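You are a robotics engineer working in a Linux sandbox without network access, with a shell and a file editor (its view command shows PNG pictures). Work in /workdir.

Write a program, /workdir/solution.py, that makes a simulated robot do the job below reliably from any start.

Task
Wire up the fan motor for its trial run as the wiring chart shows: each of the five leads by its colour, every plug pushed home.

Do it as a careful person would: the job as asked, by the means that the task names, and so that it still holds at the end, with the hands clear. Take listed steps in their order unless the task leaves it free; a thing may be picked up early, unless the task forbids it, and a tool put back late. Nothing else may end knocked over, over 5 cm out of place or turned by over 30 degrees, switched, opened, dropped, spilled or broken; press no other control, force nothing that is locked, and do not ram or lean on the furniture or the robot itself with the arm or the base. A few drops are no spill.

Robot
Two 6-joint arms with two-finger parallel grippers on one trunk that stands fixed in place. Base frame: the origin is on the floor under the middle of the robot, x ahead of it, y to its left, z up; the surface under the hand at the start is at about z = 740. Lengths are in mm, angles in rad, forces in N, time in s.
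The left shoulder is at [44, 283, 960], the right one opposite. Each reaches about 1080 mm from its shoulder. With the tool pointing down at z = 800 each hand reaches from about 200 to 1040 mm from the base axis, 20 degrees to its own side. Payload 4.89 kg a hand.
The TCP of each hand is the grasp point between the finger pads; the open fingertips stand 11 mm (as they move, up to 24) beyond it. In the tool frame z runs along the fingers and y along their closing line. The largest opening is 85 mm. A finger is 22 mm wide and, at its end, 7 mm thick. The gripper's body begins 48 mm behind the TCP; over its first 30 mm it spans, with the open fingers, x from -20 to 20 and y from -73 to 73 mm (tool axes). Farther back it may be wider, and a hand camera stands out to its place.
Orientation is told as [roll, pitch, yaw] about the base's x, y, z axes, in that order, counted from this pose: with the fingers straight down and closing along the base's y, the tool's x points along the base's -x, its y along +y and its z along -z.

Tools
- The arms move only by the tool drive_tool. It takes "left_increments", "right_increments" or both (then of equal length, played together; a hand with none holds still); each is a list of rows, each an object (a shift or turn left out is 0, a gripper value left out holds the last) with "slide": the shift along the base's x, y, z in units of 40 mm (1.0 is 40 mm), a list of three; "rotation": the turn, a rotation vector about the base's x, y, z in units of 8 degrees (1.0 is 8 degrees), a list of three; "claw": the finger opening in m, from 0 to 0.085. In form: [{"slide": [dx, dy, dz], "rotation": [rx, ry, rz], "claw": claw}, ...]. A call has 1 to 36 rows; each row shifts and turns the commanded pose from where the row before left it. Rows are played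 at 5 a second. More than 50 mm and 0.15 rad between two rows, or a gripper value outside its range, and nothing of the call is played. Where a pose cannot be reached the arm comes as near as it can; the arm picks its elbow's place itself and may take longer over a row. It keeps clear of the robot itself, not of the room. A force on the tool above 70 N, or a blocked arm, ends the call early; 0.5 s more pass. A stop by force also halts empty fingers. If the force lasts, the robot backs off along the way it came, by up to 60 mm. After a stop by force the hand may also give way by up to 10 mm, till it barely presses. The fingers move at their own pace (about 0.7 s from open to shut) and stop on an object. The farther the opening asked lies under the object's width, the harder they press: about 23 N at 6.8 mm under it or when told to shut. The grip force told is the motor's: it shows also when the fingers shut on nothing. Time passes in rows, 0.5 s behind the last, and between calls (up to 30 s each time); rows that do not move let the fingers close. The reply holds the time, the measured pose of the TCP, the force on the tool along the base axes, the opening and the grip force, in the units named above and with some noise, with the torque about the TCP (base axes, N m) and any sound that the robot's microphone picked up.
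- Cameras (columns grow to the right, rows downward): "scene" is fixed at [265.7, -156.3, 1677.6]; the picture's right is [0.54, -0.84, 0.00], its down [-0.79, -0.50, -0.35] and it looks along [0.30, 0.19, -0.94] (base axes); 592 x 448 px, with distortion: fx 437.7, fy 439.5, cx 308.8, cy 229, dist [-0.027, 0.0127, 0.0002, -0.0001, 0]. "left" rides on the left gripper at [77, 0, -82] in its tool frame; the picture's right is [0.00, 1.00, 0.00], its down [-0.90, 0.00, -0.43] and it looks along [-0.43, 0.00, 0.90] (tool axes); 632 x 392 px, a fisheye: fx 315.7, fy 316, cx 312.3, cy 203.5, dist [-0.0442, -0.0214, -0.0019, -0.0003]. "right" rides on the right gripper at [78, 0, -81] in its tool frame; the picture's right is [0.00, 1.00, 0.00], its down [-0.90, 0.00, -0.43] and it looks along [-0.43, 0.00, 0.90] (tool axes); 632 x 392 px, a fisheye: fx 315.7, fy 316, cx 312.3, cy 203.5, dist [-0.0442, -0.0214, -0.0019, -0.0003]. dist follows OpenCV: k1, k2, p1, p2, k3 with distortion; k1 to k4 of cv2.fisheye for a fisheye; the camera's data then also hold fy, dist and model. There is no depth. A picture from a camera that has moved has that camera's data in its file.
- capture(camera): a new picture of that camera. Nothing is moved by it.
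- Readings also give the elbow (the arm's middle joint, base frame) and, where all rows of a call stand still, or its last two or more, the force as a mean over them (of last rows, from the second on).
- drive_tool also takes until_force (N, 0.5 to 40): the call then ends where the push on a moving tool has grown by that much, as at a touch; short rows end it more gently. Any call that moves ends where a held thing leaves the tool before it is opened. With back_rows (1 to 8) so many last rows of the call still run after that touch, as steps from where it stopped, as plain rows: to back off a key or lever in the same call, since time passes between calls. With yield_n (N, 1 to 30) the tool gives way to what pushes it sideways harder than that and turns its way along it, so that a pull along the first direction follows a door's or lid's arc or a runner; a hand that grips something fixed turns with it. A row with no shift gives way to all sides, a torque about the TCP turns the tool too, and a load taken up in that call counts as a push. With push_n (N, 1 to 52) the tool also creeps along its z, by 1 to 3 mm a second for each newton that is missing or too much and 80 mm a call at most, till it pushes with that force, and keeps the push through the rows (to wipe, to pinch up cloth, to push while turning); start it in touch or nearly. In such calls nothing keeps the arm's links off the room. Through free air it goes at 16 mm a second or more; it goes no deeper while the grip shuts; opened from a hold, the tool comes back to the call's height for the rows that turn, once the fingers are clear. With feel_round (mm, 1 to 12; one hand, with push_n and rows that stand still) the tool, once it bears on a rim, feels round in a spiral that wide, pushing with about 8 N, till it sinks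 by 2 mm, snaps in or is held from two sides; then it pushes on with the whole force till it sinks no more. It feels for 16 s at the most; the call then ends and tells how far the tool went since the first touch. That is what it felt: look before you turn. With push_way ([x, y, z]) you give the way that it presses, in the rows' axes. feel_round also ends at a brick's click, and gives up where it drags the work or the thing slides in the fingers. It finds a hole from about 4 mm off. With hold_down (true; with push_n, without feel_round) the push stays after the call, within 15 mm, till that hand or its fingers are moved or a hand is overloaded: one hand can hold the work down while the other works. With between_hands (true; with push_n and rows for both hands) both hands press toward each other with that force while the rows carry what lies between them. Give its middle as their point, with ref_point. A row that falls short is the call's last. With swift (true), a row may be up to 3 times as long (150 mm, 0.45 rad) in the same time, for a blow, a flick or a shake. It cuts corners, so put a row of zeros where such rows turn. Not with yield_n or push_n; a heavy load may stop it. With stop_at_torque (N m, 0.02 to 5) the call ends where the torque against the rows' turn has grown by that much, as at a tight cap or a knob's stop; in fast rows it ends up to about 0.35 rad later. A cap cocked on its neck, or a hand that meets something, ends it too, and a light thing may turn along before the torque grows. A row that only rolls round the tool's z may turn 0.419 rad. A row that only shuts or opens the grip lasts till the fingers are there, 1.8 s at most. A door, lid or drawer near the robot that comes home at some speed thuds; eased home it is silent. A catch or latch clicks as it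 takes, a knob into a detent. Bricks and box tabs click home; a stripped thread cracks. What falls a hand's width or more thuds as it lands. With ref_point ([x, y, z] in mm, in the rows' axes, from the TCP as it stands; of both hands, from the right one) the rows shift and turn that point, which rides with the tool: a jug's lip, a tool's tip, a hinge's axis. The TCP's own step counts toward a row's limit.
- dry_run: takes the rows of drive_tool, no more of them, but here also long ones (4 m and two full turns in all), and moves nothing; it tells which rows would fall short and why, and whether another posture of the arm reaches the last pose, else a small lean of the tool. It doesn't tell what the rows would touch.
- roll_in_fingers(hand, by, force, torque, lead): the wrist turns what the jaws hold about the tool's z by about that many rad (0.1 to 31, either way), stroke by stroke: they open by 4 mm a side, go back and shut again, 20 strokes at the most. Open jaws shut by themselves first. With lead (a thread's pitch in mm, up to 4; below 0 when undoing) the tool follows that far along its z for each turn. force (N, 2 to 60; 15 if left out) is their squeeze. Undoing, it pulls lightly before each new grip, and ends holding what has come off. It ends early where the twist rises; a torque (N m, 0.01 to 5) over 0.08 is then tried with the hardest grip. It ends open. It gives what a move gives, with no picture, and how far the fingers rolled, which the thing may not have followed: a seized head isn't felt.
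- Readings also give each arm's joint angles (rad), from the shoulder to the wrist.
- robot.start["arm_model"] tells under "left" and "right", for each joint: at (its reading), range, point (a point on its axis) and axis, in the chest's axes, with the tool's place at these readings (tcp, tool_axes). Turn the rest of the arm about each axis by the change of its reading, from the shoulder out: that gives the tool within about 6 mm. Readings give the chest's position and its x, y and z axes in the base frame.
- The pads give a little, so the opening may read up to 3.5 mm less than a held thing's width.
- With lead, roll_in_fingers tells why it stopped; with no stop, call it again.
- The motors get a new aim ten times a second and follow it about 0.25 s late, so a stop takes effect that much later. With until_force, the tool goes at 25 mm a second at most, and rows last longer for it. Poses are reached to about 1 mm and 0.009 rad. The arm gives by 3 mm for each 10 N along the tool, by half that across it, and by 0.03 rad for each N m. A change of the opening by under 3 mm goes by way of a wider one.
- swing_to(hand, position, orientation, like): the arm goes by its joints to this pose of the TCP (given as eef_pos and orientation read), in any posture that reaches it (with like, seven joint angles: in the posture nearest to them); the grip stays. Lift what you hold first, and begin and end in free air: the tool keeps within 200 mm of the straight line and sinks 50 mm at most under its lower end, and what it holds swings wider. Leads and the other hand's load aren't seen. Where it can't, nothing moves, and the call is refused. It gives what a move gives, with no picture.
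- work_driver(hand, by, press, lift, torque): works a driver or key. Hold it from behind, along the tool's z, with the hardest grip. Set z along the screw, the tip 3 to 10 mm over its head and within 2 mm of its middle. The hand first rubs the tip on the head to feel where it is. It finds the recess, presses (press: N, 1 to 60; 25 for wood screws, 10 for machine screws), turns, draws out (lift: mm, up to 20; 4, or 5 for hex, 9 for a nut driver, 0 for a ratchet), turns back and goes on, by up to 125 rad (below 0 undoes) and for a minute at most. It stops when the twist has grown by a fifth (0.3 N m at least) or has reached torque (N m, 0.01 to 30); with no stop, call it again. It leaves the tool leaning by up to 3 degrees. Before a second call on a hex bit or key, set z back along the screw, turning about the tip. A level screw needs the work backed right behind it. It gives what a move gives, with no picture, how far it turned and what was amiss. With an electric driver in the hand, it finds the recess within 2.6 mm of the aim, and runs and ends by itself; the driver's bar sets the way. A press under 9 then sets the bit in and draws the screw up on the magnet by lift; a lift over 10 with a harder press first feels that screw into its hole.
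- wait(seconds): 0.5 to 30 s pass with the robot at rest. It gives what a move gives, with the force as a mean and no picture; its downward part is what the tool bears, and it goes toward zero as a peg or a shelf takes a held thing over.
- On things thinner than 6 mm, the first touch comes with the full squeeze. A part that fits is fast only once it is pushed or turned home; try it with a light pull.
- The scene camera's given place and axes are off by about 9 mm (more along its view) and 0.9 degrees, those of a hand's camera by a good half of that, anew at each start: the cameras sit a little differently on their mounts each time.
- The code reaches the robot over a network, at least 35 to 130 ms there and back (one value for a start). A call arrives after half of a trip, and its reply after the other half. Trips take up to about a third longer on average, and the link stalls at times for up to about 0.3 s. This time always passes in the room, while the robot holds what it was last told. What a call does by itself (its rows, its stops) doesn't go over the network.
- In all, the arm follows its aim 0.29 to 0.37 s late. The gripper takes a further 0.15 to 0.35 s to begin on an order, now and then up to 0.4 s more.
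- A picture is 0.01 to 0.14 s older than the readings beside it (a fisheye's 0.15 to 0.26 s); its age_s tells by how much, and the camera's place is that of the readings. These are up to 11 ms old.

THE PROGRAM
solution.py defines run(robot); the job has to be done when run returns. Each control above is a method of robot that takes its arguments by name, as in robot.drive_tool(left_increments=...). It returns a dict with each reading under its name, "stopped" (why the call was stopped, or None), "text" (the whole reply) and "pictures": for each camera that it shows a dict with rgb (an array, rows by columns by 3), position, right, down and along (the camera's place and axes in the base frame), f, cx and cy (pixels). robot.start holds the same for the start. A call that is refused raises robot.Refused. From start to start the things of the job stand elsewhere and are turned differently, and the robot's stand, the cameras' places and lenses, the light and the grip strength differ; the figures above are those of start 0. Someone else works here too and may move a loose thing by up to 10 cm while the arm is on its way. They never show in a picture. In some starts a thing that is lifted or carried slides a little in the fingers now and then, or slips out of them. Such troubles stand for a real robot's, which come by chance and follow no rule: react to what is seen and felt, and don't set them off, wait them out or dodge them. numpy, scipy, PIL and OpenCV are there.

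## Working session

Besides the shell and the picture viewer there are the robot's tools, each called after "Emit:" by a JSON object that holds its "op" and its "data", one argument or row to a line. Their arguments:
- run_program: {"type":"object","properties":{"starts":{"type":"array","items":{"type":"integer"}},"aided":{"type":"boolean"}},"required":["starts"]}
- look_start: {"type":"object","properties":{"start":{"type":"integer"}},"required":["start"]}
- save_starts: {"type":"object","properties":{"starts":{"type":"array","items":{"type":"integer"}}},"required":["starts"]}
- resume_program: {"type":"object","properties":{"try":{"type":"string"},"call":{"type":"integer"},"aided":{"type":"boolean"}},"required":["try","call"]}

Start 0 reads:
t: 0.0
left_eef_pos: [510.0, 232.7, 1112.8]
left_orientation: [0.0, 0.0, 0.0]
left_contact_force: [0.0, 0.3, 0.5]
left_moment: [-0.02, -0.01, 0.01]
left_grip_width: 85.4
left_finger_force: 0.0
left_joint angles: [0.115, -0.052, 0.0, 1.7, 1.648, 1.571, 0.115]
left_elbow: [38.8, 417.2, 1385.1]
right_eef_pos: [569.4, -296.4, 1075.1]
right_orientation: [0.0, 0.0, 0.0]
right_contact_force: [0.3, -0.5, 0.0]
right_moment: [0.01, -0.03, -0.02]
right_grip_width: 84.9
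right_finger_force: 0.1
right_joint angles: [-0.021, 0.049, 0.0, 1.695, 1.744, 1.571, -0.021]
right_elbow: [78.9, -413.7, 1384.6]
chest position: [0.1, -0.1, 960.0]
chest axes: [[1.0, 0.0, 0.0], [0.0, 1.0, 0.0], [0.0, 0.0, 1.0]]
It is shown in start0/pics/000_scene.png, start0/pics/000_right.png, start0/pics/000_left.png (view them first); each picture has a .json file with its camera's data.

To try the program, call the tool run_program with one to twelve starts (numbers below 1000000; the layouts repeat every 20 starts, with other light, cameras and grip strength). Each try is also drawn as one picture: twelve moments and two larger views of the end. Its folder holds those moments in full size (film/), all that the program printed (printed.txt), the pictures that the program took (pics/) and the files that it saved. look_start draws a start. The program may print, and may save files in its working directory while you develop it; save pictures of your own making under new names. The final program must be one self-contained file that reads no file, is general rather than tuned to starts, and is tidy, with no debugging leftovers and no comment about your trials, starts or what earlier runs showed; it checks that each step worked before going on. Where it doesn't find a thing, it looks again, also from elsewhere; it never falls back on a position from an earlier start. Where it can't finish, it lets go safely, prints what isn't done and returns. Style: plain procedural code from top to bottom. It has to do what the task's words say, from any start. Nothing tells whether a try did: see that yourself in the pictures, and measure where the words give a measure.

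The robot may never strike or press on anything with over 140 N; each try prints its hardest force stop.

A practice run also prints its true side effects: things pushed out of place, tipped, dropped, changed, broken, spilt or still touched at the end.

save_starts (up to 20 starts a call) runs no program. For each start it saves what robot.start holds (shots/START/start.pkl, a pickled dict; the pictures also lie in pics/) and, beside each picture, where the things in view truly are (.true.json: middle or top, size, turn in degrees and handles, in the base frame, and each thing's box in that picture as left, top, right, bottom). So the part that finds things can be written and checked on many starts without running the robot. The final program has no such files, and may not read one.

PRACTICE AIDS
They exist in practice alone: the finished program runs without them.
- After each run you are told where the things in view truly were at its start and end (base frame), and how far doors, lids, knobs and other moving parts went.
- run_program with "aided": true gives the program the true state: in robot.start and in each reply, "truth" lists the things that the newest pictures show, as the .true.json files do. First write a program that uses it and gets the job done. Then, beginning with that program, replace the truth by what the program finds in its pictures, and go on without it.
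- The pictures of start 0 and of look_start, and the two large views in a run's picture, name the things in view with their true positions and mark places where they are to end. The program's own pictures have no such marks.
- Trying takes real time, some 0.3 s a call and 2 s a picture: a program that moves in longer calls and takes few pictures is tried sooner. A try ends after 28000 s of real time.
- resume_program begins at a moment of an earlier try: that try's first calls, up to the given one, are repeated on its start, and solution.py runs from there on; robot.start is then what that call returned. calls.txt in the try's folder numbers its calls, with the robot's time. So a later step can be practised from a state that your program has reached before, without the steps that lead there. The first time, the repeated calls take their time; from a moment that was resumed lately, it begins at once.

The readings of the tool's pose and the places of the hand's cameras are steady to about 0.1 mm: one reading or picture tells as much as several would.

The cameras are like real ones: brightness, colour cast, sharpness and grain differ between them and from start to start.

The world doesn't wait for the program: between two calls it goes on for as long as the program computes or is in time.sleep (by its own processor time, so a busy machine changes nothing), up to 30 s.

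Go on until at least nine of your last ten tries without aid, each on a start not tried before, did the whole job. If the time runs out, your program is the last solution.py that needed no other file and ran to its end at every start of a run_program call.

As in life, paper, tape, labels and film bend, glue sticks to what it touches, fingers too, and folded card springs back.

```bash
cd /workdir; ls -laR . | head -50; nproc; free -g; python3 -c "import cv2, numpy, scipy; print(cv2.__version__, numpy.__version__, scipy.__version__)"
```

```text
.:
total 16
drwxr-xr-x  4 agent agent 4096 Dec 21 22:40 .
drwxr-xr-x 22 root  root  4096 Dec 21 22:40 ..
drwxr-xr-x  2 agent agent 4096 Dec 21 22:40 pics
drwxr-xr-x  3 agent agent 4096 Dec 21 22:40 start0

./pics:
total 8
drwxr-xr-x 2 agent agent 4096 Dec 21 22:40 .
drwxr-xr-x 4 agent agent 4096 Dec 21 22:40 ..

./start0:
total 12
drwxr-xr-x 3 agent agent 4096 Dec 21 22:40 .
drwxr-xr-x 4 agent agent 4096 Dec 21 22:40 ..
drwxr-xr-x 2 agent agent 4096 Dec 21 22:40 pics

./start0/pics:
total 1128
drwxr-xr-x 2 agent agent   4096 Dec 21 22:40 .
drwxr-xr-x 3 agent agent   4096 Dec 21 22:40 ..
-rw-r--r-- 1 agent agent    270 Jan  1  1970 000_left.json
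-rw-r--r-- 1 agent agent 353394 Jan  1  1970 000_left.png
-rw-r--r-- 1 agent agent    272 Jan  1  1970 000_right.json
-rw-r--r-- 1 agent agent 360711 Jan  1  1970 000_right.png
-rw-r--r-- 1 agent agent    275 Jan  1  1970 000_scene.json
-rw-r--r-- 1 agent agent 411043 Jan  1  1970 000_scene.png
2
               total        used        free      shared  buff/cache   available
Mem:               3           0           3           0           0           3
Swap:              0           0           0
4.12.0 2.3.5 1.16.1
```

View /workdir/start0/pics/000_scene.png

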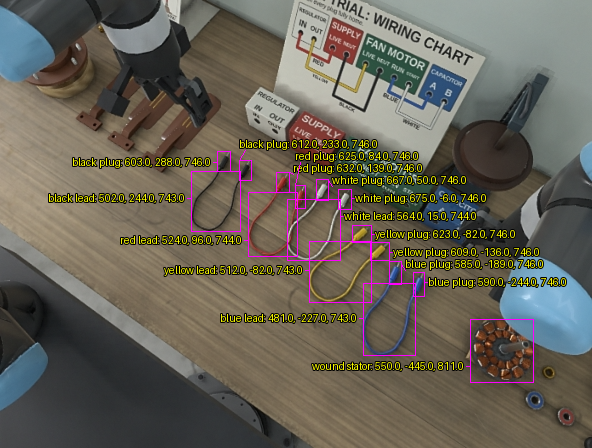

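View /workdir/start0/pics/000_right.png

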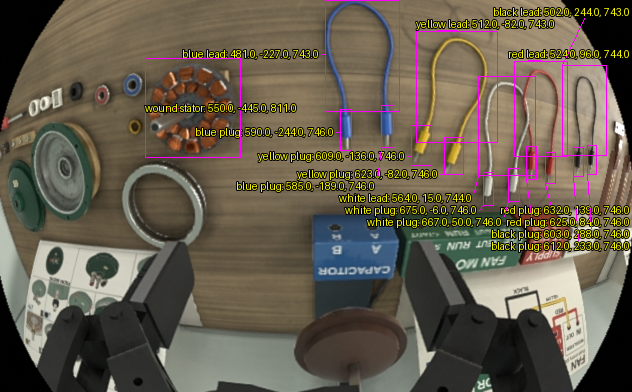

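View /workdir/start0/pics/000_left.png

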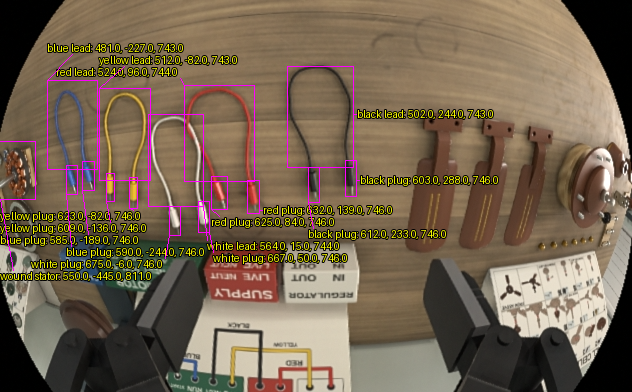

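Emit:
{"op": "save_starts", "data": {
  "starts": [0,1,2,3,4,5,6,7,8,9,10,11,12,13,14,15,16,17,18,19]
}}

```text
shots/0: start.pkl, pics/000_scene.true.json, pics/000_right.true.json, pics/000_left.true.json
shots/1: start.pkl, pics/000_scene.true.json, pics/000_right.true.json, pics/000_left.true.json
shots/2: start.pkl, pics/000_scene.true.json, pics/000_right.true.json, pics/000_left.true.json
shots/3: start.pkl, pics/000_scene.true.json, pics/000_right.true.json, pics/000_left.true.json
shots/4: start.pkl, pics/000_scene.true.json, pics/000_right.true.json, pics/000_left.true.json
shots/5: start.pkl, pics/000_scene.true.json, pics/000_right.true.json, pics/000_left.true.json
shots/6: start.pkl, pics/000_scene.true.json, pics/000_right.true.json, pics/000_left.true.json
shots/7: start.pkl, pics/000_scene.true.json, pics/000_right.true.json, pics/000_left.true.json
shots/8: start.pkl, pics/000_scene.true.json, pics/000_right.true.json, pics/000_left.true.json
shots/9: start.pkl, pics/000_scene.true.json, pics/000_right.true.json, pics/000_left.true.json
shots/10: start.pkl, pics/000_scene.true.json, pics/000_right.true.json, pics/000_left.true.json
shots/11: start.pkl, pics/000_scene.true.json, pics/000_right.true.json, pics/000_left.true.json
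shots/12: start.pkl, pics/000_scene.true.json, pics/000_right.true.json, pics/000_left.true.json
shots/13: start.pkl, pics/000_scene.true.json, pics/000_right.true.json, pics/000_left.true.json
shots/14: start.pkl, pics/000_scene.true.json, pics/000_right.true.json, pics/000_left.true.json
shots/15: start.pkl, pics/000_scene.true.json, pics/000_right.true.json, pics/000_left.true.json
shots/16: start.pkl, pics/000_scene.true.json, pics/000_right.true.json, pics/000_left.true.json
shots/17: start.pkl, pics/000_scene.true.json, pics/000_right.true.json, pics/000_left.true.json
shots/18: start.pkl, pics/000_scene.true.json, pics/000_right.true.json, pics/000_left.true.json
shots/19: start.pkl, pics/000_scene.true.json, pics/000_right.true.json, pics/000_left.true.json
```

```bash
cd /workdir; cat start0/pics/*.json; ls -R . | head -80
```

```text
{"position": [433.0, 233.3, 1193.8], "right": [0.0002, 1.0, -0.0007], "down": [0.9021, 0.0, 0.4316], "along": [0.4316, -0.0007, -0.9021], "f": 315.7, "cx": 312.3, "cy": 203.5, "fy": 316.0, "dist": [-0.0442, -0.0214, -0.0019, -0.0003], "model": "fisheye", "age_s": 0.207}{"position": [491.6, -296.1, 1155.9], "right": [-0.0, 1.0, -0.0002], "down": [0.9019, 0.0001, 0.4318], "along": [0.4318, -0.0001, -0.9019], "f": 315.7, "cx": 312.3, "cy": 203.5, "fy": 316.0, "dist": [-0.0442, -0.0214, -0.0019, -0.0003], "model": "fisheye", "age_s": 0.179}{"position": [265.7, -156.3, 1677.6], "right": [0.5355, -0.8445, 0.0], "down": [-0.7913, -0.5017, -0.3495], "along": [0.2952, 0.1872, -0.9369], "f": 437.7, "cx": 308.8, "cy": 229.0, "fy": 439.5, "dist": [-0.027, 0.0127, 0.0002, -0.0001, 0], "model": "radial", "age_s": 0.088}.:
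pics
shots
start0

./pics:

./shots:
0
1
10
11
12
13
14
15
16
17
18
19
2
3
4
5
6
7
8
9

./shots/0:
pics
start.pkl

./shots/0/pics:
000_left.json
000_left.png
000_left.true.json
000_right.json
000_right.png
000_right.true.json
000_scene.json
000_scene.png
000_scene.true.json

./shots/1:
pics
start.pkl

./shots/1/pics:
000_left.json
000_left.png
000_left.true.json
000_right.json
000_right.png
000_right.true.json
000_scene.json
000_scene.png
000_scene.true.json

./shots/10:
pics
start.pkl

./shots/10/pics:
000_left.json
000_left.png
000_left.true.json
000_right.json
000_right.png
000_right.true.json
000_scene.json
000_scene.png
000_scene.true.json

./shots/11:
pics
start.pkl

./shots/11/pics:
000_left.json
```

```bash
cd /workdir; cat shots/0/pics/000_scene.true.json; echo; python3 -c "
import pickle
s=pickle.load(open('shots/0/start.pkl','rb'))
for k,v in s.items():
    if k=='pictures':
        for c,p in v.items(): print(c,{a:(b if a!='rgb' else b.shape) for a,b in p.items()})
    else: print(k,':',v)
"
```

```text
{"time_s": 0.0, "things": [{"name": "red lead", "centre": [524.0, 96.0, 744.0], "corners": [[474.0, 58.0, 748.0], [599.0, 78.0, 746.0], [605.0, 136.0, 746.0], [478.0, 126.0, 742.0]], "top_z": 748.0, "box": [248, 192, 297, 256]}, {"name": "red plug", "centre": [632.0, 139.0, 746.0], "size": [13.0, 13.0, 58.0], "yaw": -84.0, "tilt": 90, "foot_top_z": [740.0, 753.0], "box": [276, 172, 289, 192]}, {"name": "red plug", "centre": [625.0, 84.0, 746.0], "size": [13.0, 13.0, 58.0], "yaw": -76.0, "tilt": 90, "foot_top_z": [740.0, 753.0], "box": [295, 185, 305, 208]}, {"name": "yellow lead", "centre": [512.0, -82.0, 743.0], "corners": [[454.0, -101.0, 742.0], [583.0, -129.0, 746.0], [597.0, -75.0, 746.0], [469.0, -42.0, 742.0]], "top_z": 746.0, "box": [309, 241, 371, 302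]}, {"name": "yellow plug", "centre": [623.0, -82.0, 746.0], "size": [13.0, 13.0, 58.0], "yaw": -105.0, "tilt": 90, "foot_top_z": [740.0, 753.0], "box": [352, 225, 371, 242]}, {"name": "yellow plug", "centre": [609.0, -136.0, 746.0], "size": [13.0, 13.0, 58.0], "yaw": -105.0, "tilt": 90, "foot_top_z": [740.0, 753.0], "box": [370, 242, 389, 260]}, {"name": "black lead", "centre": [502.0, 244.0, 743.0], "corners": [[442.0, 260.0, 742.0], [448.0, 209.0, 742.0], [585.0, 229.0, 746.0], [577.0, 284.0, 746.0]], "top_z": 746.0, "box": [191, 171, 240, 231]}, {"name": "black plug", "centre": [603.0, 288.0, 746.0], "size": [13.0, 13.0, 58.0], "yaw": -81.0, "tilt": 90, "foot_top_z": [740.0, 753.0], "box": [217, 151, 230, 171]}, {"name": "black plug", "centre": [612.0, 233.0, 746.0], "size": [13.0, 13.0, 58.0], "yaw": -81.0, "tilt": 90, "foot_top_z": [740.0, 753.0], "box": [239, 160, 251, 180]}, {"name": "blue lead", "centre": [481.0, -227.0, 743.0], "corners": [[423.0, -209.0, 742.0], [427.0, -258.0, 742.0], [564.0, -247.0, 746.0], [558.0, -191.0, 746.0]], "top_z": 746.0, "box": [363, 283, 415, 355]}, {"name": "blue plug", "centre": [585.0, -189.0, 746.0], "size": [13.0, 13.0, 58.0], "yaw": -84.0, "tilt": 90, "foot_top_z": [740.0, 753.0], "box": [389, 261, 401, 284]}, {"name": "blue plug", "centre": [590.0, -244.0, 746.0], "size": [13.0, 13.0, 58.0], "yaw": -84.0, "tilt": 90, "foot_top_z": [740.0, 753.0], "box": [413, 272, 424, 296]}, {"name": "white lead", "centre": [564.0, 15.0, 744.0], "corners": [[508.0, 40.0, 743.0], [509.0, -15.0, 742.0], [648.0, -8.0, 746.0], [640.0, 48.0, 746.0]], "top_z": 746.0, "box": [287, 199, 340, 260]}, {"name": "white plug", "centre": [667.0, 50.0, 746.0], "size": [13.0, 13.0, 58.0], "yaw": -86.0, "tilt": 90, "foot_top_z": [740.0, 753.0], "box": [316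, 179, 328, 200]}, {"name": "white plug", "centre": [675.0, -6.0, 746.0], "size": [13.0, 13.0, 58.0], "yaw": -86.0, "tilt": 90, "foot_top_z": [740.0, 753.0], "box": [338, 189, 351, 209]}, {"name": "wound stator", "centre": [550.0, -445.0, 811.0], "size": [120.0, 120.0, 137.0], "yaw": -90.0, "tilt": 0, "foot_top_z": [743.0, 880.0], "box": [470, 319, 533, 382]}]}
stopped : None
text : t: 0.0
left_eef_pos: [510.0, 232.7, 1112.8]
left_orientation: [0.0, 0.0, 0.0]
left_contact_force: [0.0, 0.3, 0.5]
left_moment: [-0.02, -0.01, 0.01]
left_grip_width: 85.4
left_finger_force: 0.0
left_joint angles: [0.115, -0.052, 0.0, 1.7, 1.648, 1.571, 0.115]
left_elbow: [38.8, 417.2, 1385.1]
right_eef_pos: [569.4, -296.4, 1075.1]
right_orientation: [0.0, 0.0, 0.0]
right_contact_force: [0.3, -0.5, 0.0]
right_moment: [0.01, -0.03, -0.02]
right_grip_width: 84.9
right_finger_force: 0.1
right_joint angles: [-0.021, 0.049, 0.0, 1.695, 1.744, 1.571, -0.021]
right_elbow: [78.9, -413.7, 1384.6]
chest position: [0.1, -0.1, 960.0]
chest axes: [[1.0, 0.0, 0.0], [0.0, 1.0, 0.0], [0.0, 0.0, 1.0]]
t : 0.0
left_eef_pos : [510.0, 232.7, 1112.8]
left_orientation : [0.0, 0.0, 0.0]
left_contact_force : [0.0, 0.3, 0.5]
left_moment : [-0.02, -0.01, 0.01]
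left_grip_width : 85.4
left_finger_force : 0.0
left_joint angles : [0.115, -0.052, 0.0, 1.7, 1.648, 1.571, 0.115]
left_elbow : [38.8, 417.2, 1385.1]
right_eef_pos : [569.4, -296.4, 1075.1]
right_orientation : [0.0, 0.0, 0.0]
right_contact_force : [0.3, -0.5, 0.0]
right_moment : [0.01, -0.03, -0.02]
right_grip_width : 84.9
right_finger_force : 0.1
right_joint angles : [-0.021, 0.049, 0.0, 1.695, 1.744, 1.571, -0.021]
right_elbow : [78.9, -413.7, 1384.6]
chest position : [0.1, -0.1, 960.0]
chest axes : [[1.0, 0.0, 0.0], [0.0, 1.0, 0.0], [0.0, 0.0, 1.0]]
scene {'position': array([ 265.7, -156.3, 1677.6]), 'right': array([ 0.5355, -0.8445,  0.    ]), 'down': array([-0.7913, -0.5017, -0.3495]), 'along': array([ 0.2952,  0.1872, -0.9369]), 'f': 437.7, 'cx': 308.8, 'cy': 229.0, 'fy': 439.5, 'dist': array([-0.027 ,  0.0127,  0.0002, -0.0001,  0.    ]), 'model': 'radial', 'age_s': 0.088, 'rgb': (448, 592, 3)}
right {'position': array([ 491.6, -296.1, 1155.9]), 'right': array([-0.e+00,  1.e+00, -2.e-04]), 'down': array([9.019e-01, 1.000e-04, 4.318e-01]), 'along': array([ 4.318e-01, -1.000e-04, -9.019e-01]), 'f': 315.7, 'cx': 312.3, 'cy': 203.5, 'fy': 316.0, 'dist': array([-0.0442, -0.0214, -0.0019, -0.0003]), 'model': 'fisheye', 'age_s': 0.179, 'rgb': (392, 632, 3)}
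left {'position': array([ 433. ,  233.3, 1193.8]), 'right': array([ 2.e-04,  1.e+00, -7.e-04]), 'down': array([0.9021, 0.    , 0.4316]), 'along': array([ 4.316e-01, -7.000e-04, -9.021e-01]), 'f': 315.7, 'cx': 312.3, 'cy': 203.5, 'fy': 316.0, 'dist': array([-0.0442, -0.0214, -0.0019, -0.0003]), 'model': 'fisheye', 'age_s': 0.207, 'rgb': (392, 632, 3)}
arm_model : {'left': {'at': [0.11572, -0.05253, 0.0, 1.69943, 1.64689, 1.5708, 0.11572], 'range': [[-2.96706, 2.96706], [-1.65806, 1.95477], [0.0, 0.0], [0.03491, 2.86234], [-1.15192, 4.76475], [-2.96706, 2.96706], [-3.05433, 3.05433]], 'point': [[60.0, 420.0, 0.0], [44.1, 282.9, 0.0], [44.1, 282.9, 0.0], [37.0, 415.6, 424.4], [425.3, 370.5, 394.6], [410.6, 244.3, 394.6], [510.0, 232.8, 294.6]], 'axis': [[0.0, 0.0, -1.0], [0.1155, 0.9933, 0.0], [0.0, 0.0, 0.0], [0.1155, 0.9933, 0.0], [-0.1155, -0.9933, 0.0], [0.9933, -0.1155, 0.0], [0.0, 0.0001, 1.0]], 'slides': [False, False, False, False, False, False, False], 'tcp': [510.0, 232.8, 152.6], 'tool_axes': [[-1.0, 0.0, 0.0], [0.0, 1.0, -0.0001], [0.0, -0.0001, -1.0]]}, 'right': {'at': [-0.02059, 0.04835, 0.0, 1.69559, 1.74411, 1.5708, -0.02059], 'range': [[-2.96706, 2.96706], [-1.65806, 1.95477], [0.0, 0.0], [0.03491, 2.86234], [-1.15192, 4.76475], [-2.96706, 2.96706], [-3.05433, 3.05433]], 'point': [[60.0, -420.0, 0.0], [62.8, -282.0, 0.0], [62.8, -282.0, 0.0], [80.7, -413.4, 424.5], [466.8, -421.4, 357.0], [469.4, -294.4, 357.0], [569.4, -296.5, 257.0]], 'axis': [[0.0, 0.0, 1.0], [0.0206, 0.9998, 0.0], [0.0, 0.0, 0.0], [0.0206, 0.9998, 0.0], [-0.0206, -0.9998, 0.0], [-0.9998, 0.0206, -0.0001], [0.0001, 0.0, -1.0]], 'slides': [False, False, False, False, False, False, False], 'tcp': [569.4, -296.5, 114.9], 'tool_axes': [[-1.0, 0.0, -0.0001], [0.0, 1.0, 0.0], [0.0001, 0.0, -1.0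]]}}
```

```bash
cd /workdir; mkdir -p v; python3 -c "
import cv2, numpy as np
for n in ['scene','left','right']:
    im=cv2.imread(f'shots/0/pics/000_{n}.png')
    cv2.imwrite(f'v/s0_{n}.png',cv2.resize(im,None,fx=2.5,fy=2.5,interpolation=cv2.INTER_CUBIC))
for k in range(0,20,4):
    ims=[cv2.resize(cv2.imread(f'shots/{i}/pics/000_scene.png'),None,fx=1.5,fy=1.5,interpolation=cv2.INTER_CUBIC) for i in range(k,k+4)]
    cv2.imwrite(f'v/sc_{k}.png',np.vstack([np.hstack(ims[:2]),np.hstack(ims[2:])]))
"
```

```text
(no output)
```

View /workdir/v/s0_scene.png

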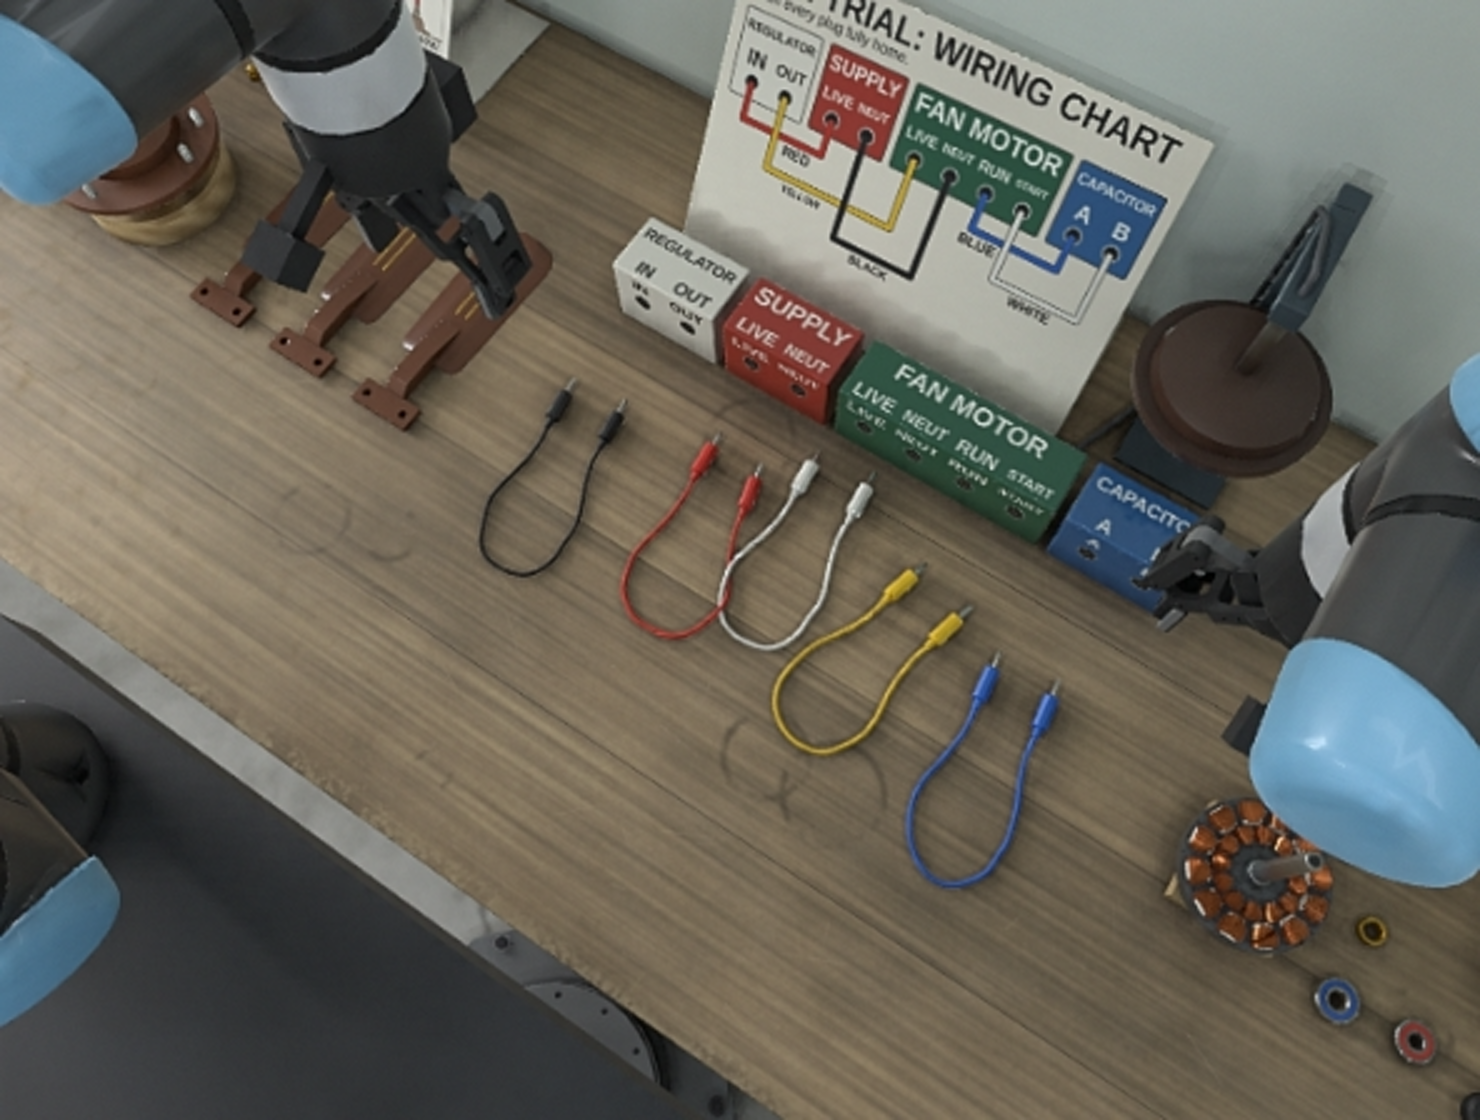

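View /workdir/v/sc_0.png

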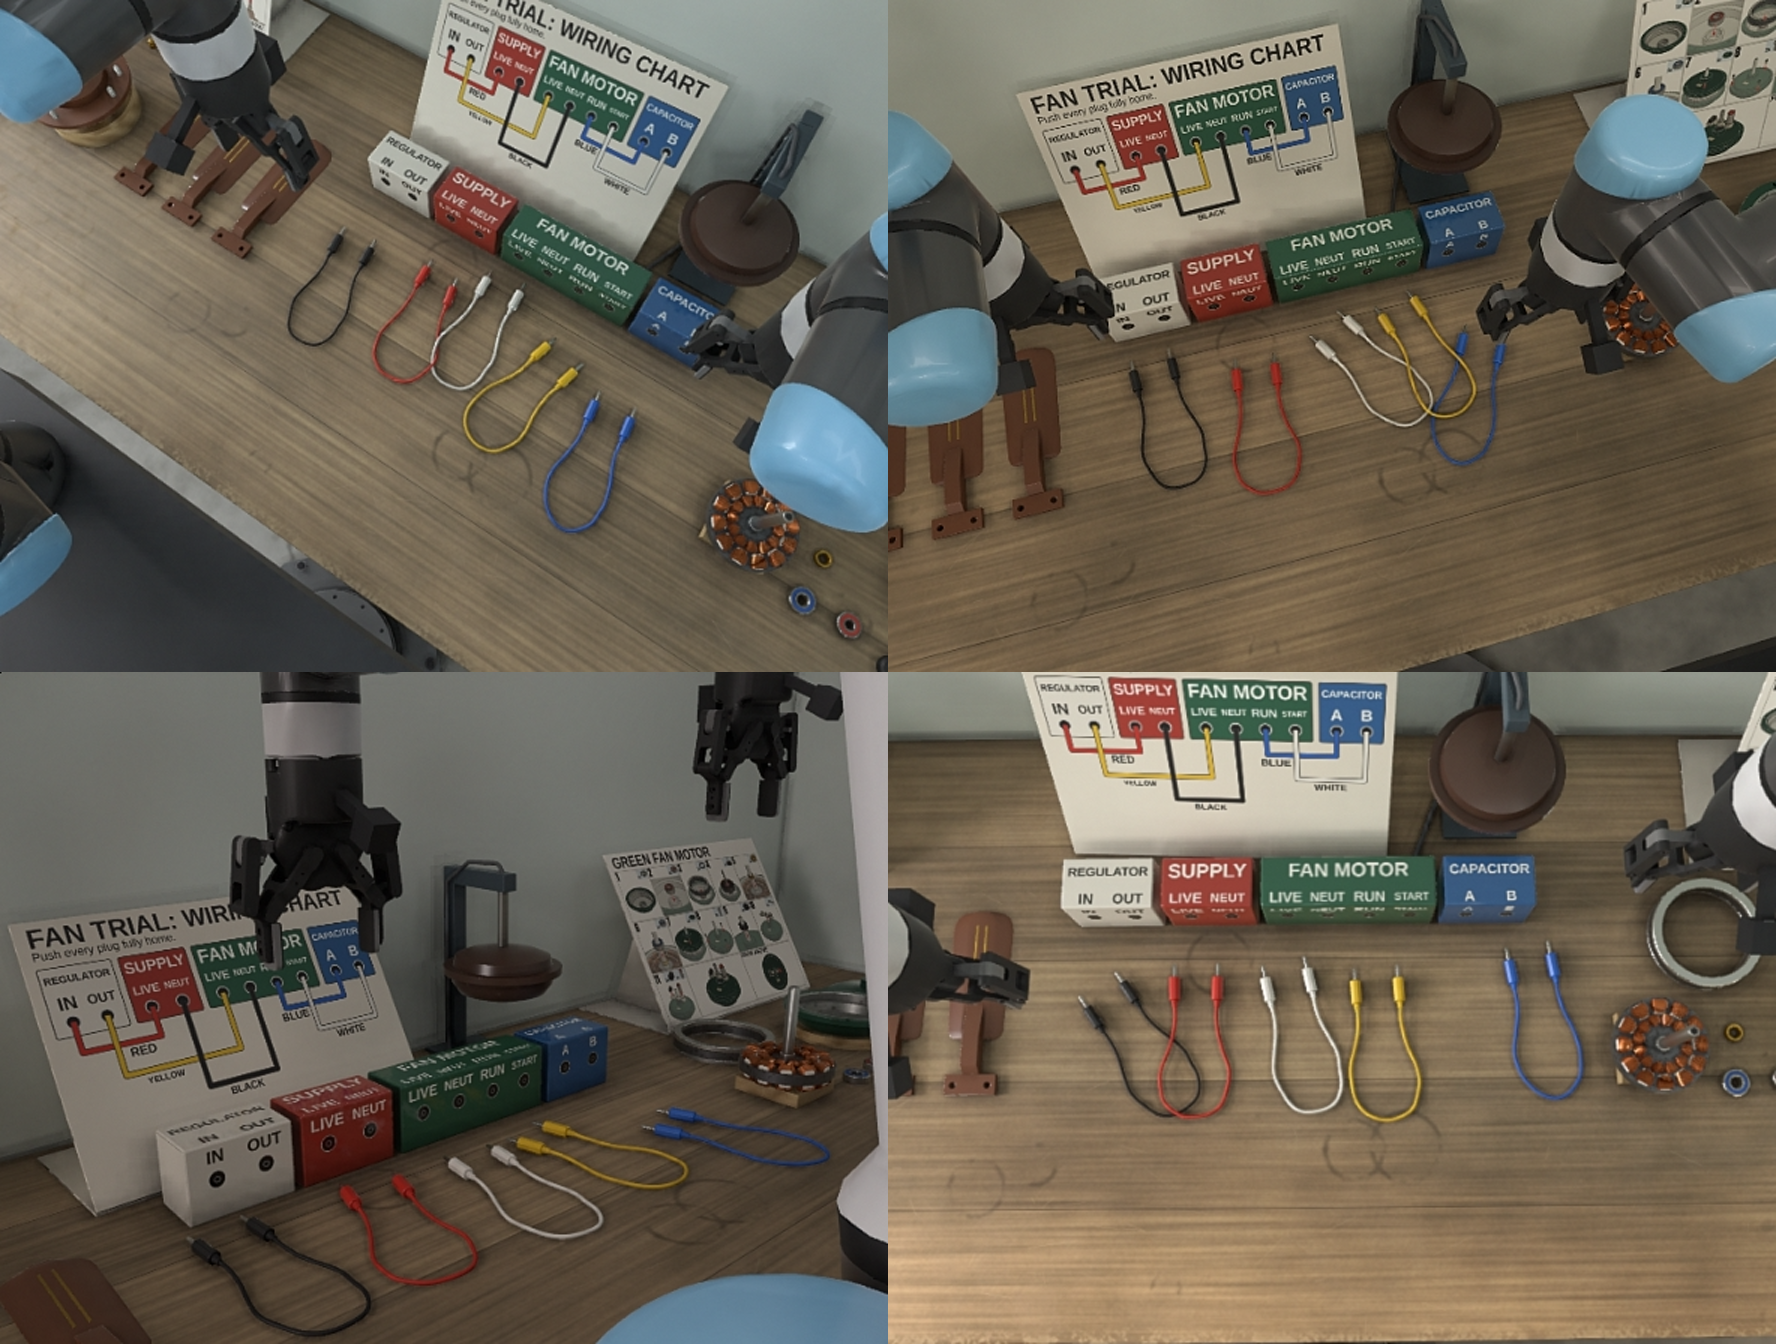

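View /workdir/v/sc_4.png

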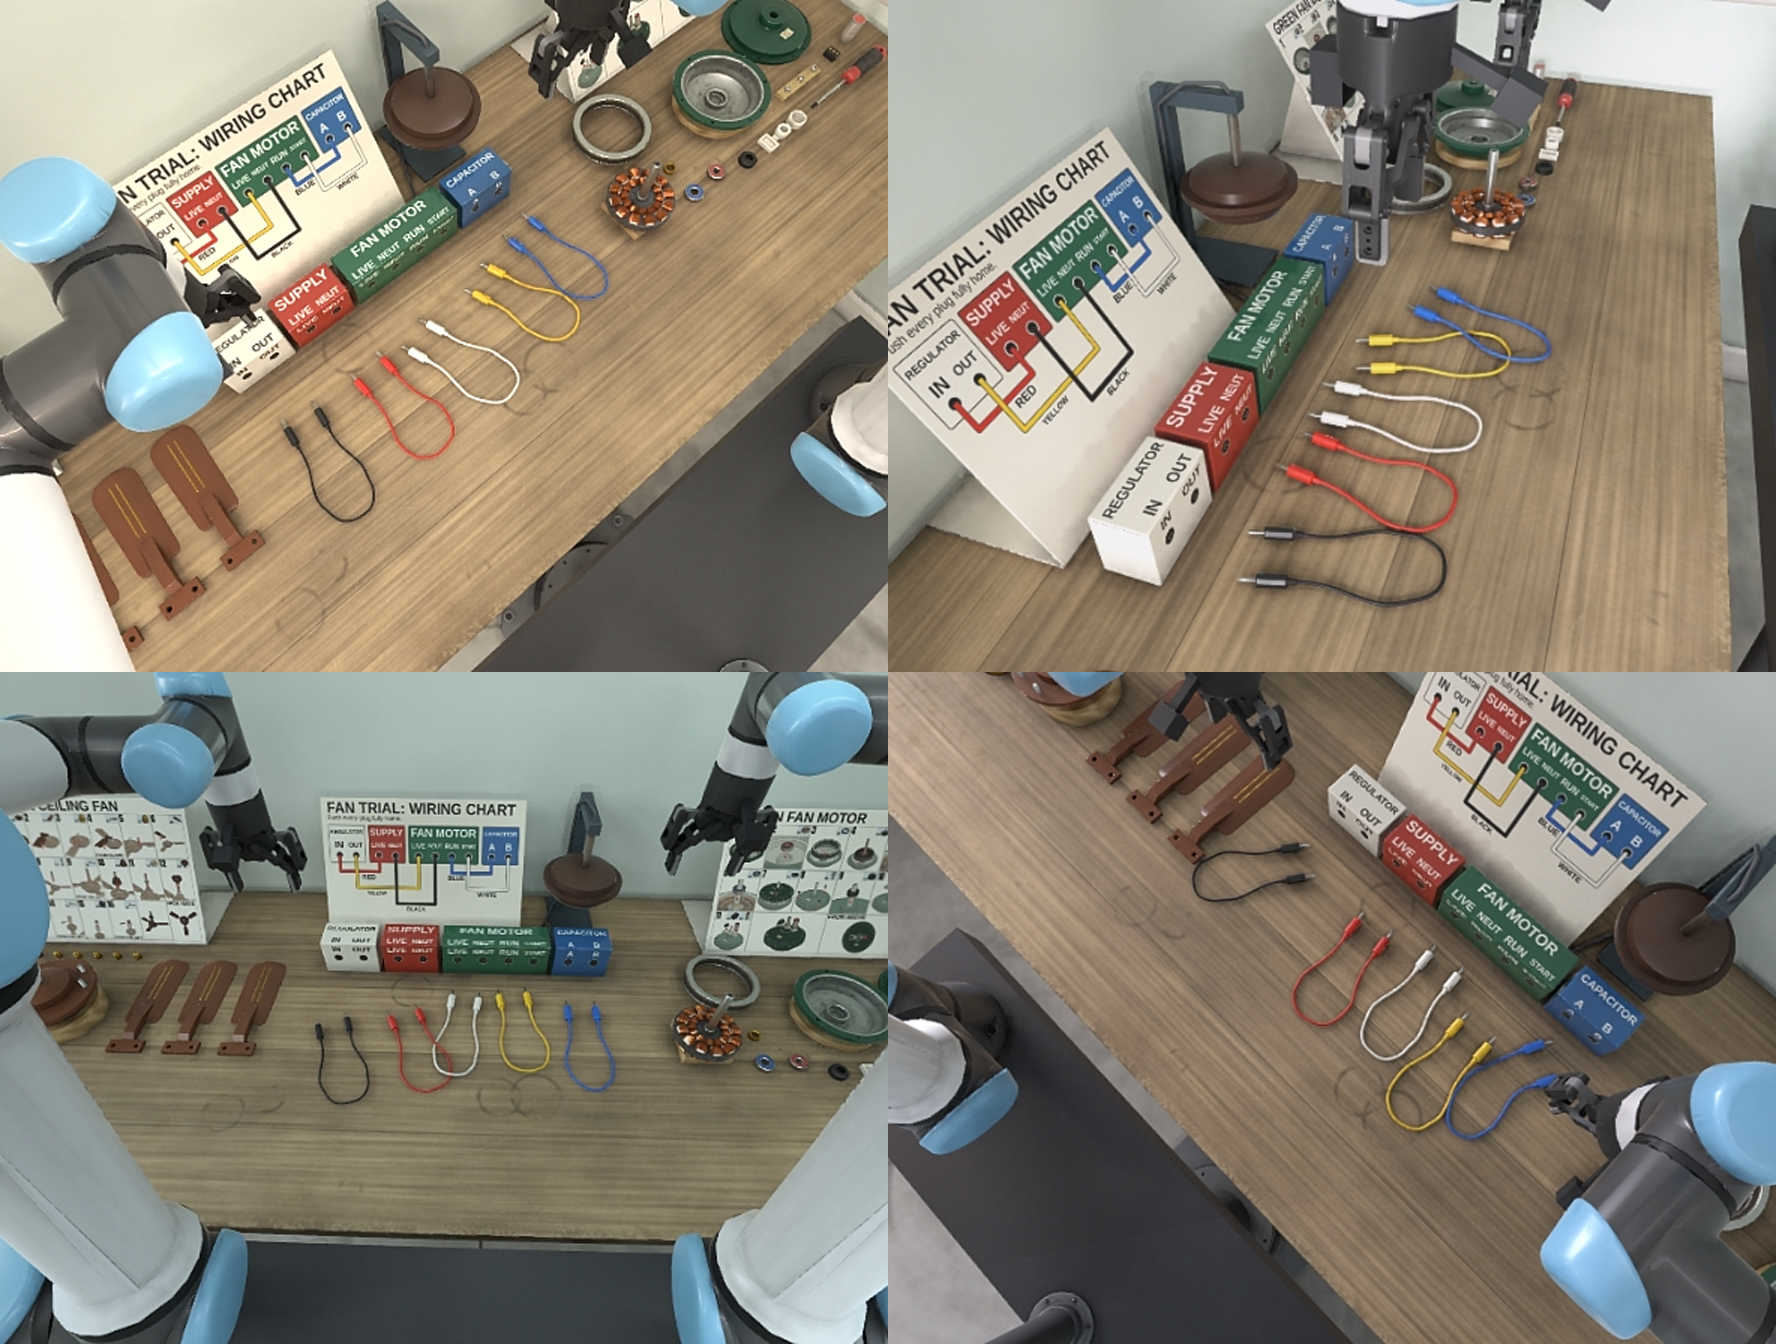

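```bash
cd /workdir; python3 -c "
import cv2, numpy as np
ims=[cv2.imread(f'shots/{i}/pics/000_scene.png') for i in range(8,20)]
cv2.imwrite('v/sc_rest.png',np.vstack([np.hstack(ims[k:k+3]) for k in range(0,12,3)]))
import json,pickle
for i in range(20):
    th={}
    for c in ['scene','left','right']:
        for t in json.load(open(f'shots/{i}/pics/000_{c}.true.json'))['things']:
            th[(t['name'],tuple(t['centre']))]=t
    s=pickle.load(open(f'shots/{i}/start.pkl','rb'))
    print(i,'L',s['left_eef_pos'],s['left_orientation'],'R',s['right_eef_pos'],s['right_orientation'],s['chest position'],s['pictures']['left']['rgb'].shape,s['pictures']['left']['f'],s['pictures']['left']['model'],s['pictures']['right']['model'])
    print('   ',' '.join(f\"{t['name'][:3]}({t['centre'][0]:.0f},{t['centre'][1]:.0f},{t['centre'][2]:.0f};{t['yaw']+90:.0f})\" for t in th.values() if 'plug' in t['name']), set(t['name'] for t in th.values() if 'plug' not in t['name'] and 'lead' not in t['name']))
"
```

```text
0 L [510.0, 232.7, 1112.8] [0.0, 0.0, 0.0] R [569.4, -296.4, 1075.1] [0.0, 0.0, 0.0] [0.1, -0.1, 960.0] (392, 632, 3) 315.7 fisheye fisheye
    red(632,139,746;6) red(625,84,746;14) yel(623,-82,746;-15) yel(609,-136,746;-15) bla(603,288,746;9) bla(612,233,746;9) blu(585,-189,746;6) blu(590,-244,746;6) whi(667,50,746;4) whi(675,-6,746;4) {'wound stator'}
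1 L [639.8, 333.2, 1044.9] [0.0, 0.0, 0.0] R [539.2, -153.2, 1028.0] [0.0, 0.0, 0.0] [-0.1, -0.1, 960.1] (392, 632, 3) 315.7 fisheye fisheye
    red(670,187,746;-5) red(665,131,746;-5) yel(701,-41,746;16) yel(716,-95,746;16) bla(705,329,746;5) bla(710,274,746;5) blu(642,-142,746;-30) blu(614,-190,746;-30) whi(683,57,746;30) whi(711,8,746;30) {'short fan blade'}
2 L [606.8, 209.9, 1016.2] [0.0, 0.0, 0.0] R [509.3, -234.3, 1112.8] [0.0, 0.0, 0.0] [0.1, 0.2, 959.8] (392, 632, 3) 315.7 fisheye fisheye
    red(668,157,746;-15) red(654,102,746;-15) yel(638,-61,746;14) yel(652,-116,746;14) bla(668,312,746;4) bla(672,256,746;4) blu(562,-208,746;20) blu(581,-261,746;20) whi(647,33,746;-7) whi(640,-23,746;-7) {'wiring chart'}
3 L [547.0, 275.1, 1109.4] [0.0, 0.0, 0.0] R [643.9, -354.0, 1117.7] [-0.004, -0.002, 0.002] [0.0, 0.0, 960.1] (392, 632, 3) 315.7 fisheye fisheye
    red(638,172,747;3) red(638,116,746;0) yel(631,-64,746;4) yel(635,-120,746;4) bla(600,279,746;35) bla(633,234,746;36) blu(657,-267,746;9) blu(666,-322,746;9) whi(636,52,746;13) whi(648,-3,746;13) {'wound stator'}
4 L [641.2, 249.8, 1078.6] [0.0, 0.0, 0.0] R [664.0, -322.7, 1069.0] [0.0, 0.0, 0.0] [0.0, 0.0, 960.0] (392, 632, 3) 315.7 fisheye fisheye
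    red(603,138,746;3) red(606,82,746;3) yel(600,-113,746;22) yel(621,-165,746;22) bla(611,274,746;-6) bla(605,218,746;-6) blu(637,-227,746;10) blu(647,-283,746;10) whi(588,35,746;20) whi(607,-18,746;20) {'wound stator'}
5 L [532.3, 175.7, 1116.3] [0.0, 0.0, 0.0] R [509.2, -234.4, 1071.6] [0.0, 0.0, 0.0] [-0.2, 0.1, 960.0] (392, 632, 3) 315.7 fisheye fisheye
    red(645,128,746;-8) red(637,72,746;-8) yel(611,-68,746;20) yel(631,-120,746;20) bla(623,265,746;15) bla(637,211,746;15) blu(588,-197,747;-19) blu(569,-249,746;-21) whi(639,37,746;3) whi(642,-19,746;3) {'wound stator'}
6 L [639.4, 325.8, 1020.3] [0.0, 0.0, 0.002] R [645.7, -355.5, 1063.1] [-0.004, -0.002, 0.002] [0.0, 0.2, 960.1] (392, 632, 3) 315.7 fisheye fisheye
    red(582,146,746;24) red(602,93,747;23) yel(645,-65,746;8) yel(652,-121,746;8) bla(558,285,746;20) bla(577,232,746;20) blu(618,-199,746;1) blu(618,-255,746;1) whi(641,33,746;-6) whi(635,-20,746;-8) {'short fan blade'}
7 L [600.2, 303.9, 1061.7] [0.0, 0.0, 0.0] R [541.0, -289.2, 1027.6] [0.0, 0.0, 0.0] [-0.1, 0.2, 960.0] (392, 632, 3) 315.7 fisheye fisheye
    red(609,131,746;8) red(617,76,746;8) yel(602,-98,746;1) yel(604,-154,746;1) bla(634,300,746;-35) bla(602,254,746;-35) blu(665,-208,746;-28) blu(639,-257,746;-28) whi(649,11,746;5) whi(653,-45,746;5) {'wound stator'}
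8 L [652.2, 296.2, 1015.3] [0.0, 0.0, 0.0] R [599.4, -144.1, 1073.3] [0.0, 0.0, 0.0] [0.1, 0.0, 960.0] (392, 632, 3) 315.7 fisheye fisheye
    red(579,212,746;28) red(594,163,747;29) yel(662,-67,746;-16) yel(647,-120,746;-16) bla(662,354,746;-19) bla(643,301,746;-19) blu(571,-162,746;6) blu(577,-218,746;6) whi(647,96,746;-11) whi(642,43,746;-9) {'short fan blade'}
9 L [624.4, 194.8, 1032.3] [0.0, 0.0, 0.0] R [590.2, -209.5, 1044.4] [0.0, 0.0, 0.0] [0.1, -0.1, 960.1] (392, 632, 3) 315.7 fisheye fisheye
    red(659,132,746;-22) red(638,80,746;-22) yel(596,-94,746;23) yel(618,-146,746;23) bla(653,279,746;-18) bla(636,226,746;-18) blu(653,-266,746;27) blu(679,-316,746;27) whi(633,26,746;-10) whi(623,-30,746;-10) {'wiring chart'}
10 L [623.1, 321.1, 1019.3] [0.0, 0.0, 0.0] R [638.1, -245.8, 1094.7] [0.0, 0.0, 0.0] [-0.1, 0.1, 960.1] (392, 632, 3) 315.7 fisheye fisheye
    red(625,124,746;-7) red(619,69,746;-7) yel(650,-73,746;-6) yel(644,-129,746;-6) bla(546,260,746;-5) bla(541,204,746;-5) blu(592,-227,746;10) blu(602,-282,746;10) whi(623,26,746;-3) whi(620,-30,746;-3) {'short fan blade'}
11 L [552.6, 259.7, 1104.3] [0.0, 0.0, 0.0] R [529.0, -184.7, 1112.9] [0.0, 0.0, 0.0] [-0.1, -0.1, 960.0] (392, 632, 3) 315.7 fisheye fisheye
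    red(614,190,747;2) red(616,131,746;-2) yel(702,-7,746;1) yel(704,-63,746;2) bla(605,320,746;37) bla(638,275,746;37) blu(710,-194,746;-14) blu(696,-248,746;-14) whi(703,117,746;-8) whi(695,62,746;-8) {'wound stator'}
12 L [687.4, 234.3, 1027.2] [0.0, 0.0, 0.0] R [563.6, -270.4, 1098.7] [0.0, 0.0, 0.0] [-0.1, 0.1, 960.0] (392, 632, 3) 315.7 fisheye fisheye
    red(634,126,747;-25) red(606,78,746;-28) yel(672,-147,746;1) yel(673,-203,746;1) bla(638,263,746;28) bla(671,217,746;30) blu(622,-243,746;10) blu(631,-299,746;10) whi(594,-31,746;22) whi(615,-83,746;22) {'short fan blade'}
13 L [497.9, 257.3, 1099.5] [0.0, 0.0, 0.0] R [576.4, -193.6, 1024.4] [0.0, 0.0, 0.0] [-0.1, -0.1, 960.0] (392, 632, 3) 315.7 fisheye fisheye
    red(548,139,746;26) red(571,88,747;21) yel(590,-54,746;-5) yel(585,-110,746;-5) bla(677,311,746;-13) bla(664,256,746;-13) blu(590,-222,746;31) blu(619,-270,746;31) whi(618,40,746;-8) whi(621,-19,746;-3) {'wound stator'}
14 L [537.1, 317.0, 1067.0] [0.0, 0.0, 0.0] R [562.8, -215.0, 1015.0] [0.0, 0.0, 0.0] [0.1, -0.2, 960.0] (392, 632, 3) 315.7 fisheye fisheye
    red(721,198,746;-3) red(719,142,746;-3) yel(709,-14,746;-6) yel(703,-69,746;-6) bla(759,291,746;0) bla(759,235,746;0) blu(667,-148,746;9) blu(676,-204,746;9) whi(720,91,746;-10) whi(711,36,746;-10) {'wound stator'}
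15 L [546.2, 126.5, 1091.6] [0.0, 0.0, 0.002] R [610.1, -341.1, 1015.9] [0.0, 0.0, 0.0] [-0.1, 0.1, 959.9] (392, 632, 3) 315.7 fisheye fisheye
    red(672,58,746;33) red(708,2,747;30) yel(713,-167,746;-23) yel(691,-219,746;-23) bla(626,200,746;13) bla(638,145,746;13) blu(718,-271,746;-20) blu(699,-324,746;-20) whi(709,-48,747;-18) whi(691,-106,746;-20) {'wound stator'}
16 L [505.5, 242.3, 1052.4] [0.0, 0.0, 0.0] R [632.2, -297.8, 1038.2] [0.0, 0.0, 0.0] [-0.0, 0.1, 959.9] (392, 632, 3) 315.7 fisheye fisheye
    red(643,179,746;23) red(665,128,746;23) yel(639,-97,746;-30) yel(611,-145,746;-30) bla(570,298,746;22) bla(591,247,746;22) blu(616,-251,746;14) blu(630,-305,746;14) whi(626,50,747;-1) whi(623,-6,746;-4) {'wound stator'}
17 L [527.9, 188.9, 1045.7] [0.0, 0.0, 0.0] R [654.4, -418.9, 1096.4] [0.0, 0.0, 0.0] [-0.0, -0.1, 960.0] (392, 632, 3) 315.7 fisheye fisheye
    red(705,102,746;-8) red(697,47,746;-8) yel(673,-161,746;6) yel(678,-216,746;6) bla(589,211,746;-14) bla(575,156,746;-14) blu(677,-276,746;-2) blu(675,-332,746;-2) whi(703,-61,746;-3) whi(700,-117,746;-3) {'wound stator'}
18 L [646.2, 301.5, 1067.0] [0.0, 0.0, 0.0] R [538.1, -157.4, 1117.8] [0.0, 0.0, 0.0] [-0.0, 0.2, 960.0] (392, 632, 3) 315.7 fisheye fisheye
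    red(604,198,746;21) red(622,145,747;20) yel(656,-12,746;2) yel(658,-68,746;2) bla(657,324,746;-10) bla(647,269,746;-10) blu(680,-188,746;-18) blu(663,-242,746;-18) whi(700,92,746;-12) whi(688,37,746;-12) {'short fan blade'}
19 L [584.9, 182.4, 1014.5] [0.0, 0.0, 0.0] R [709.0, -349.0, 1040.6] [-0.003, -0.002, 0.002] [-0.0, -0.1, 959.9] (392, 632, 3) 315.7 fisheye fisheye
    red(635,169,746;15) red(649,115,746;15) yel(673,-51,746;-1) yel(672,-107,746;-1) bla(638,321,746;26) bla(663,270,746;26) blu(665,-266,746;-16) blu(649,-320,746;-16) whi(644,62,746;13) whi(656,7,746;13) {'wound stator'}
```

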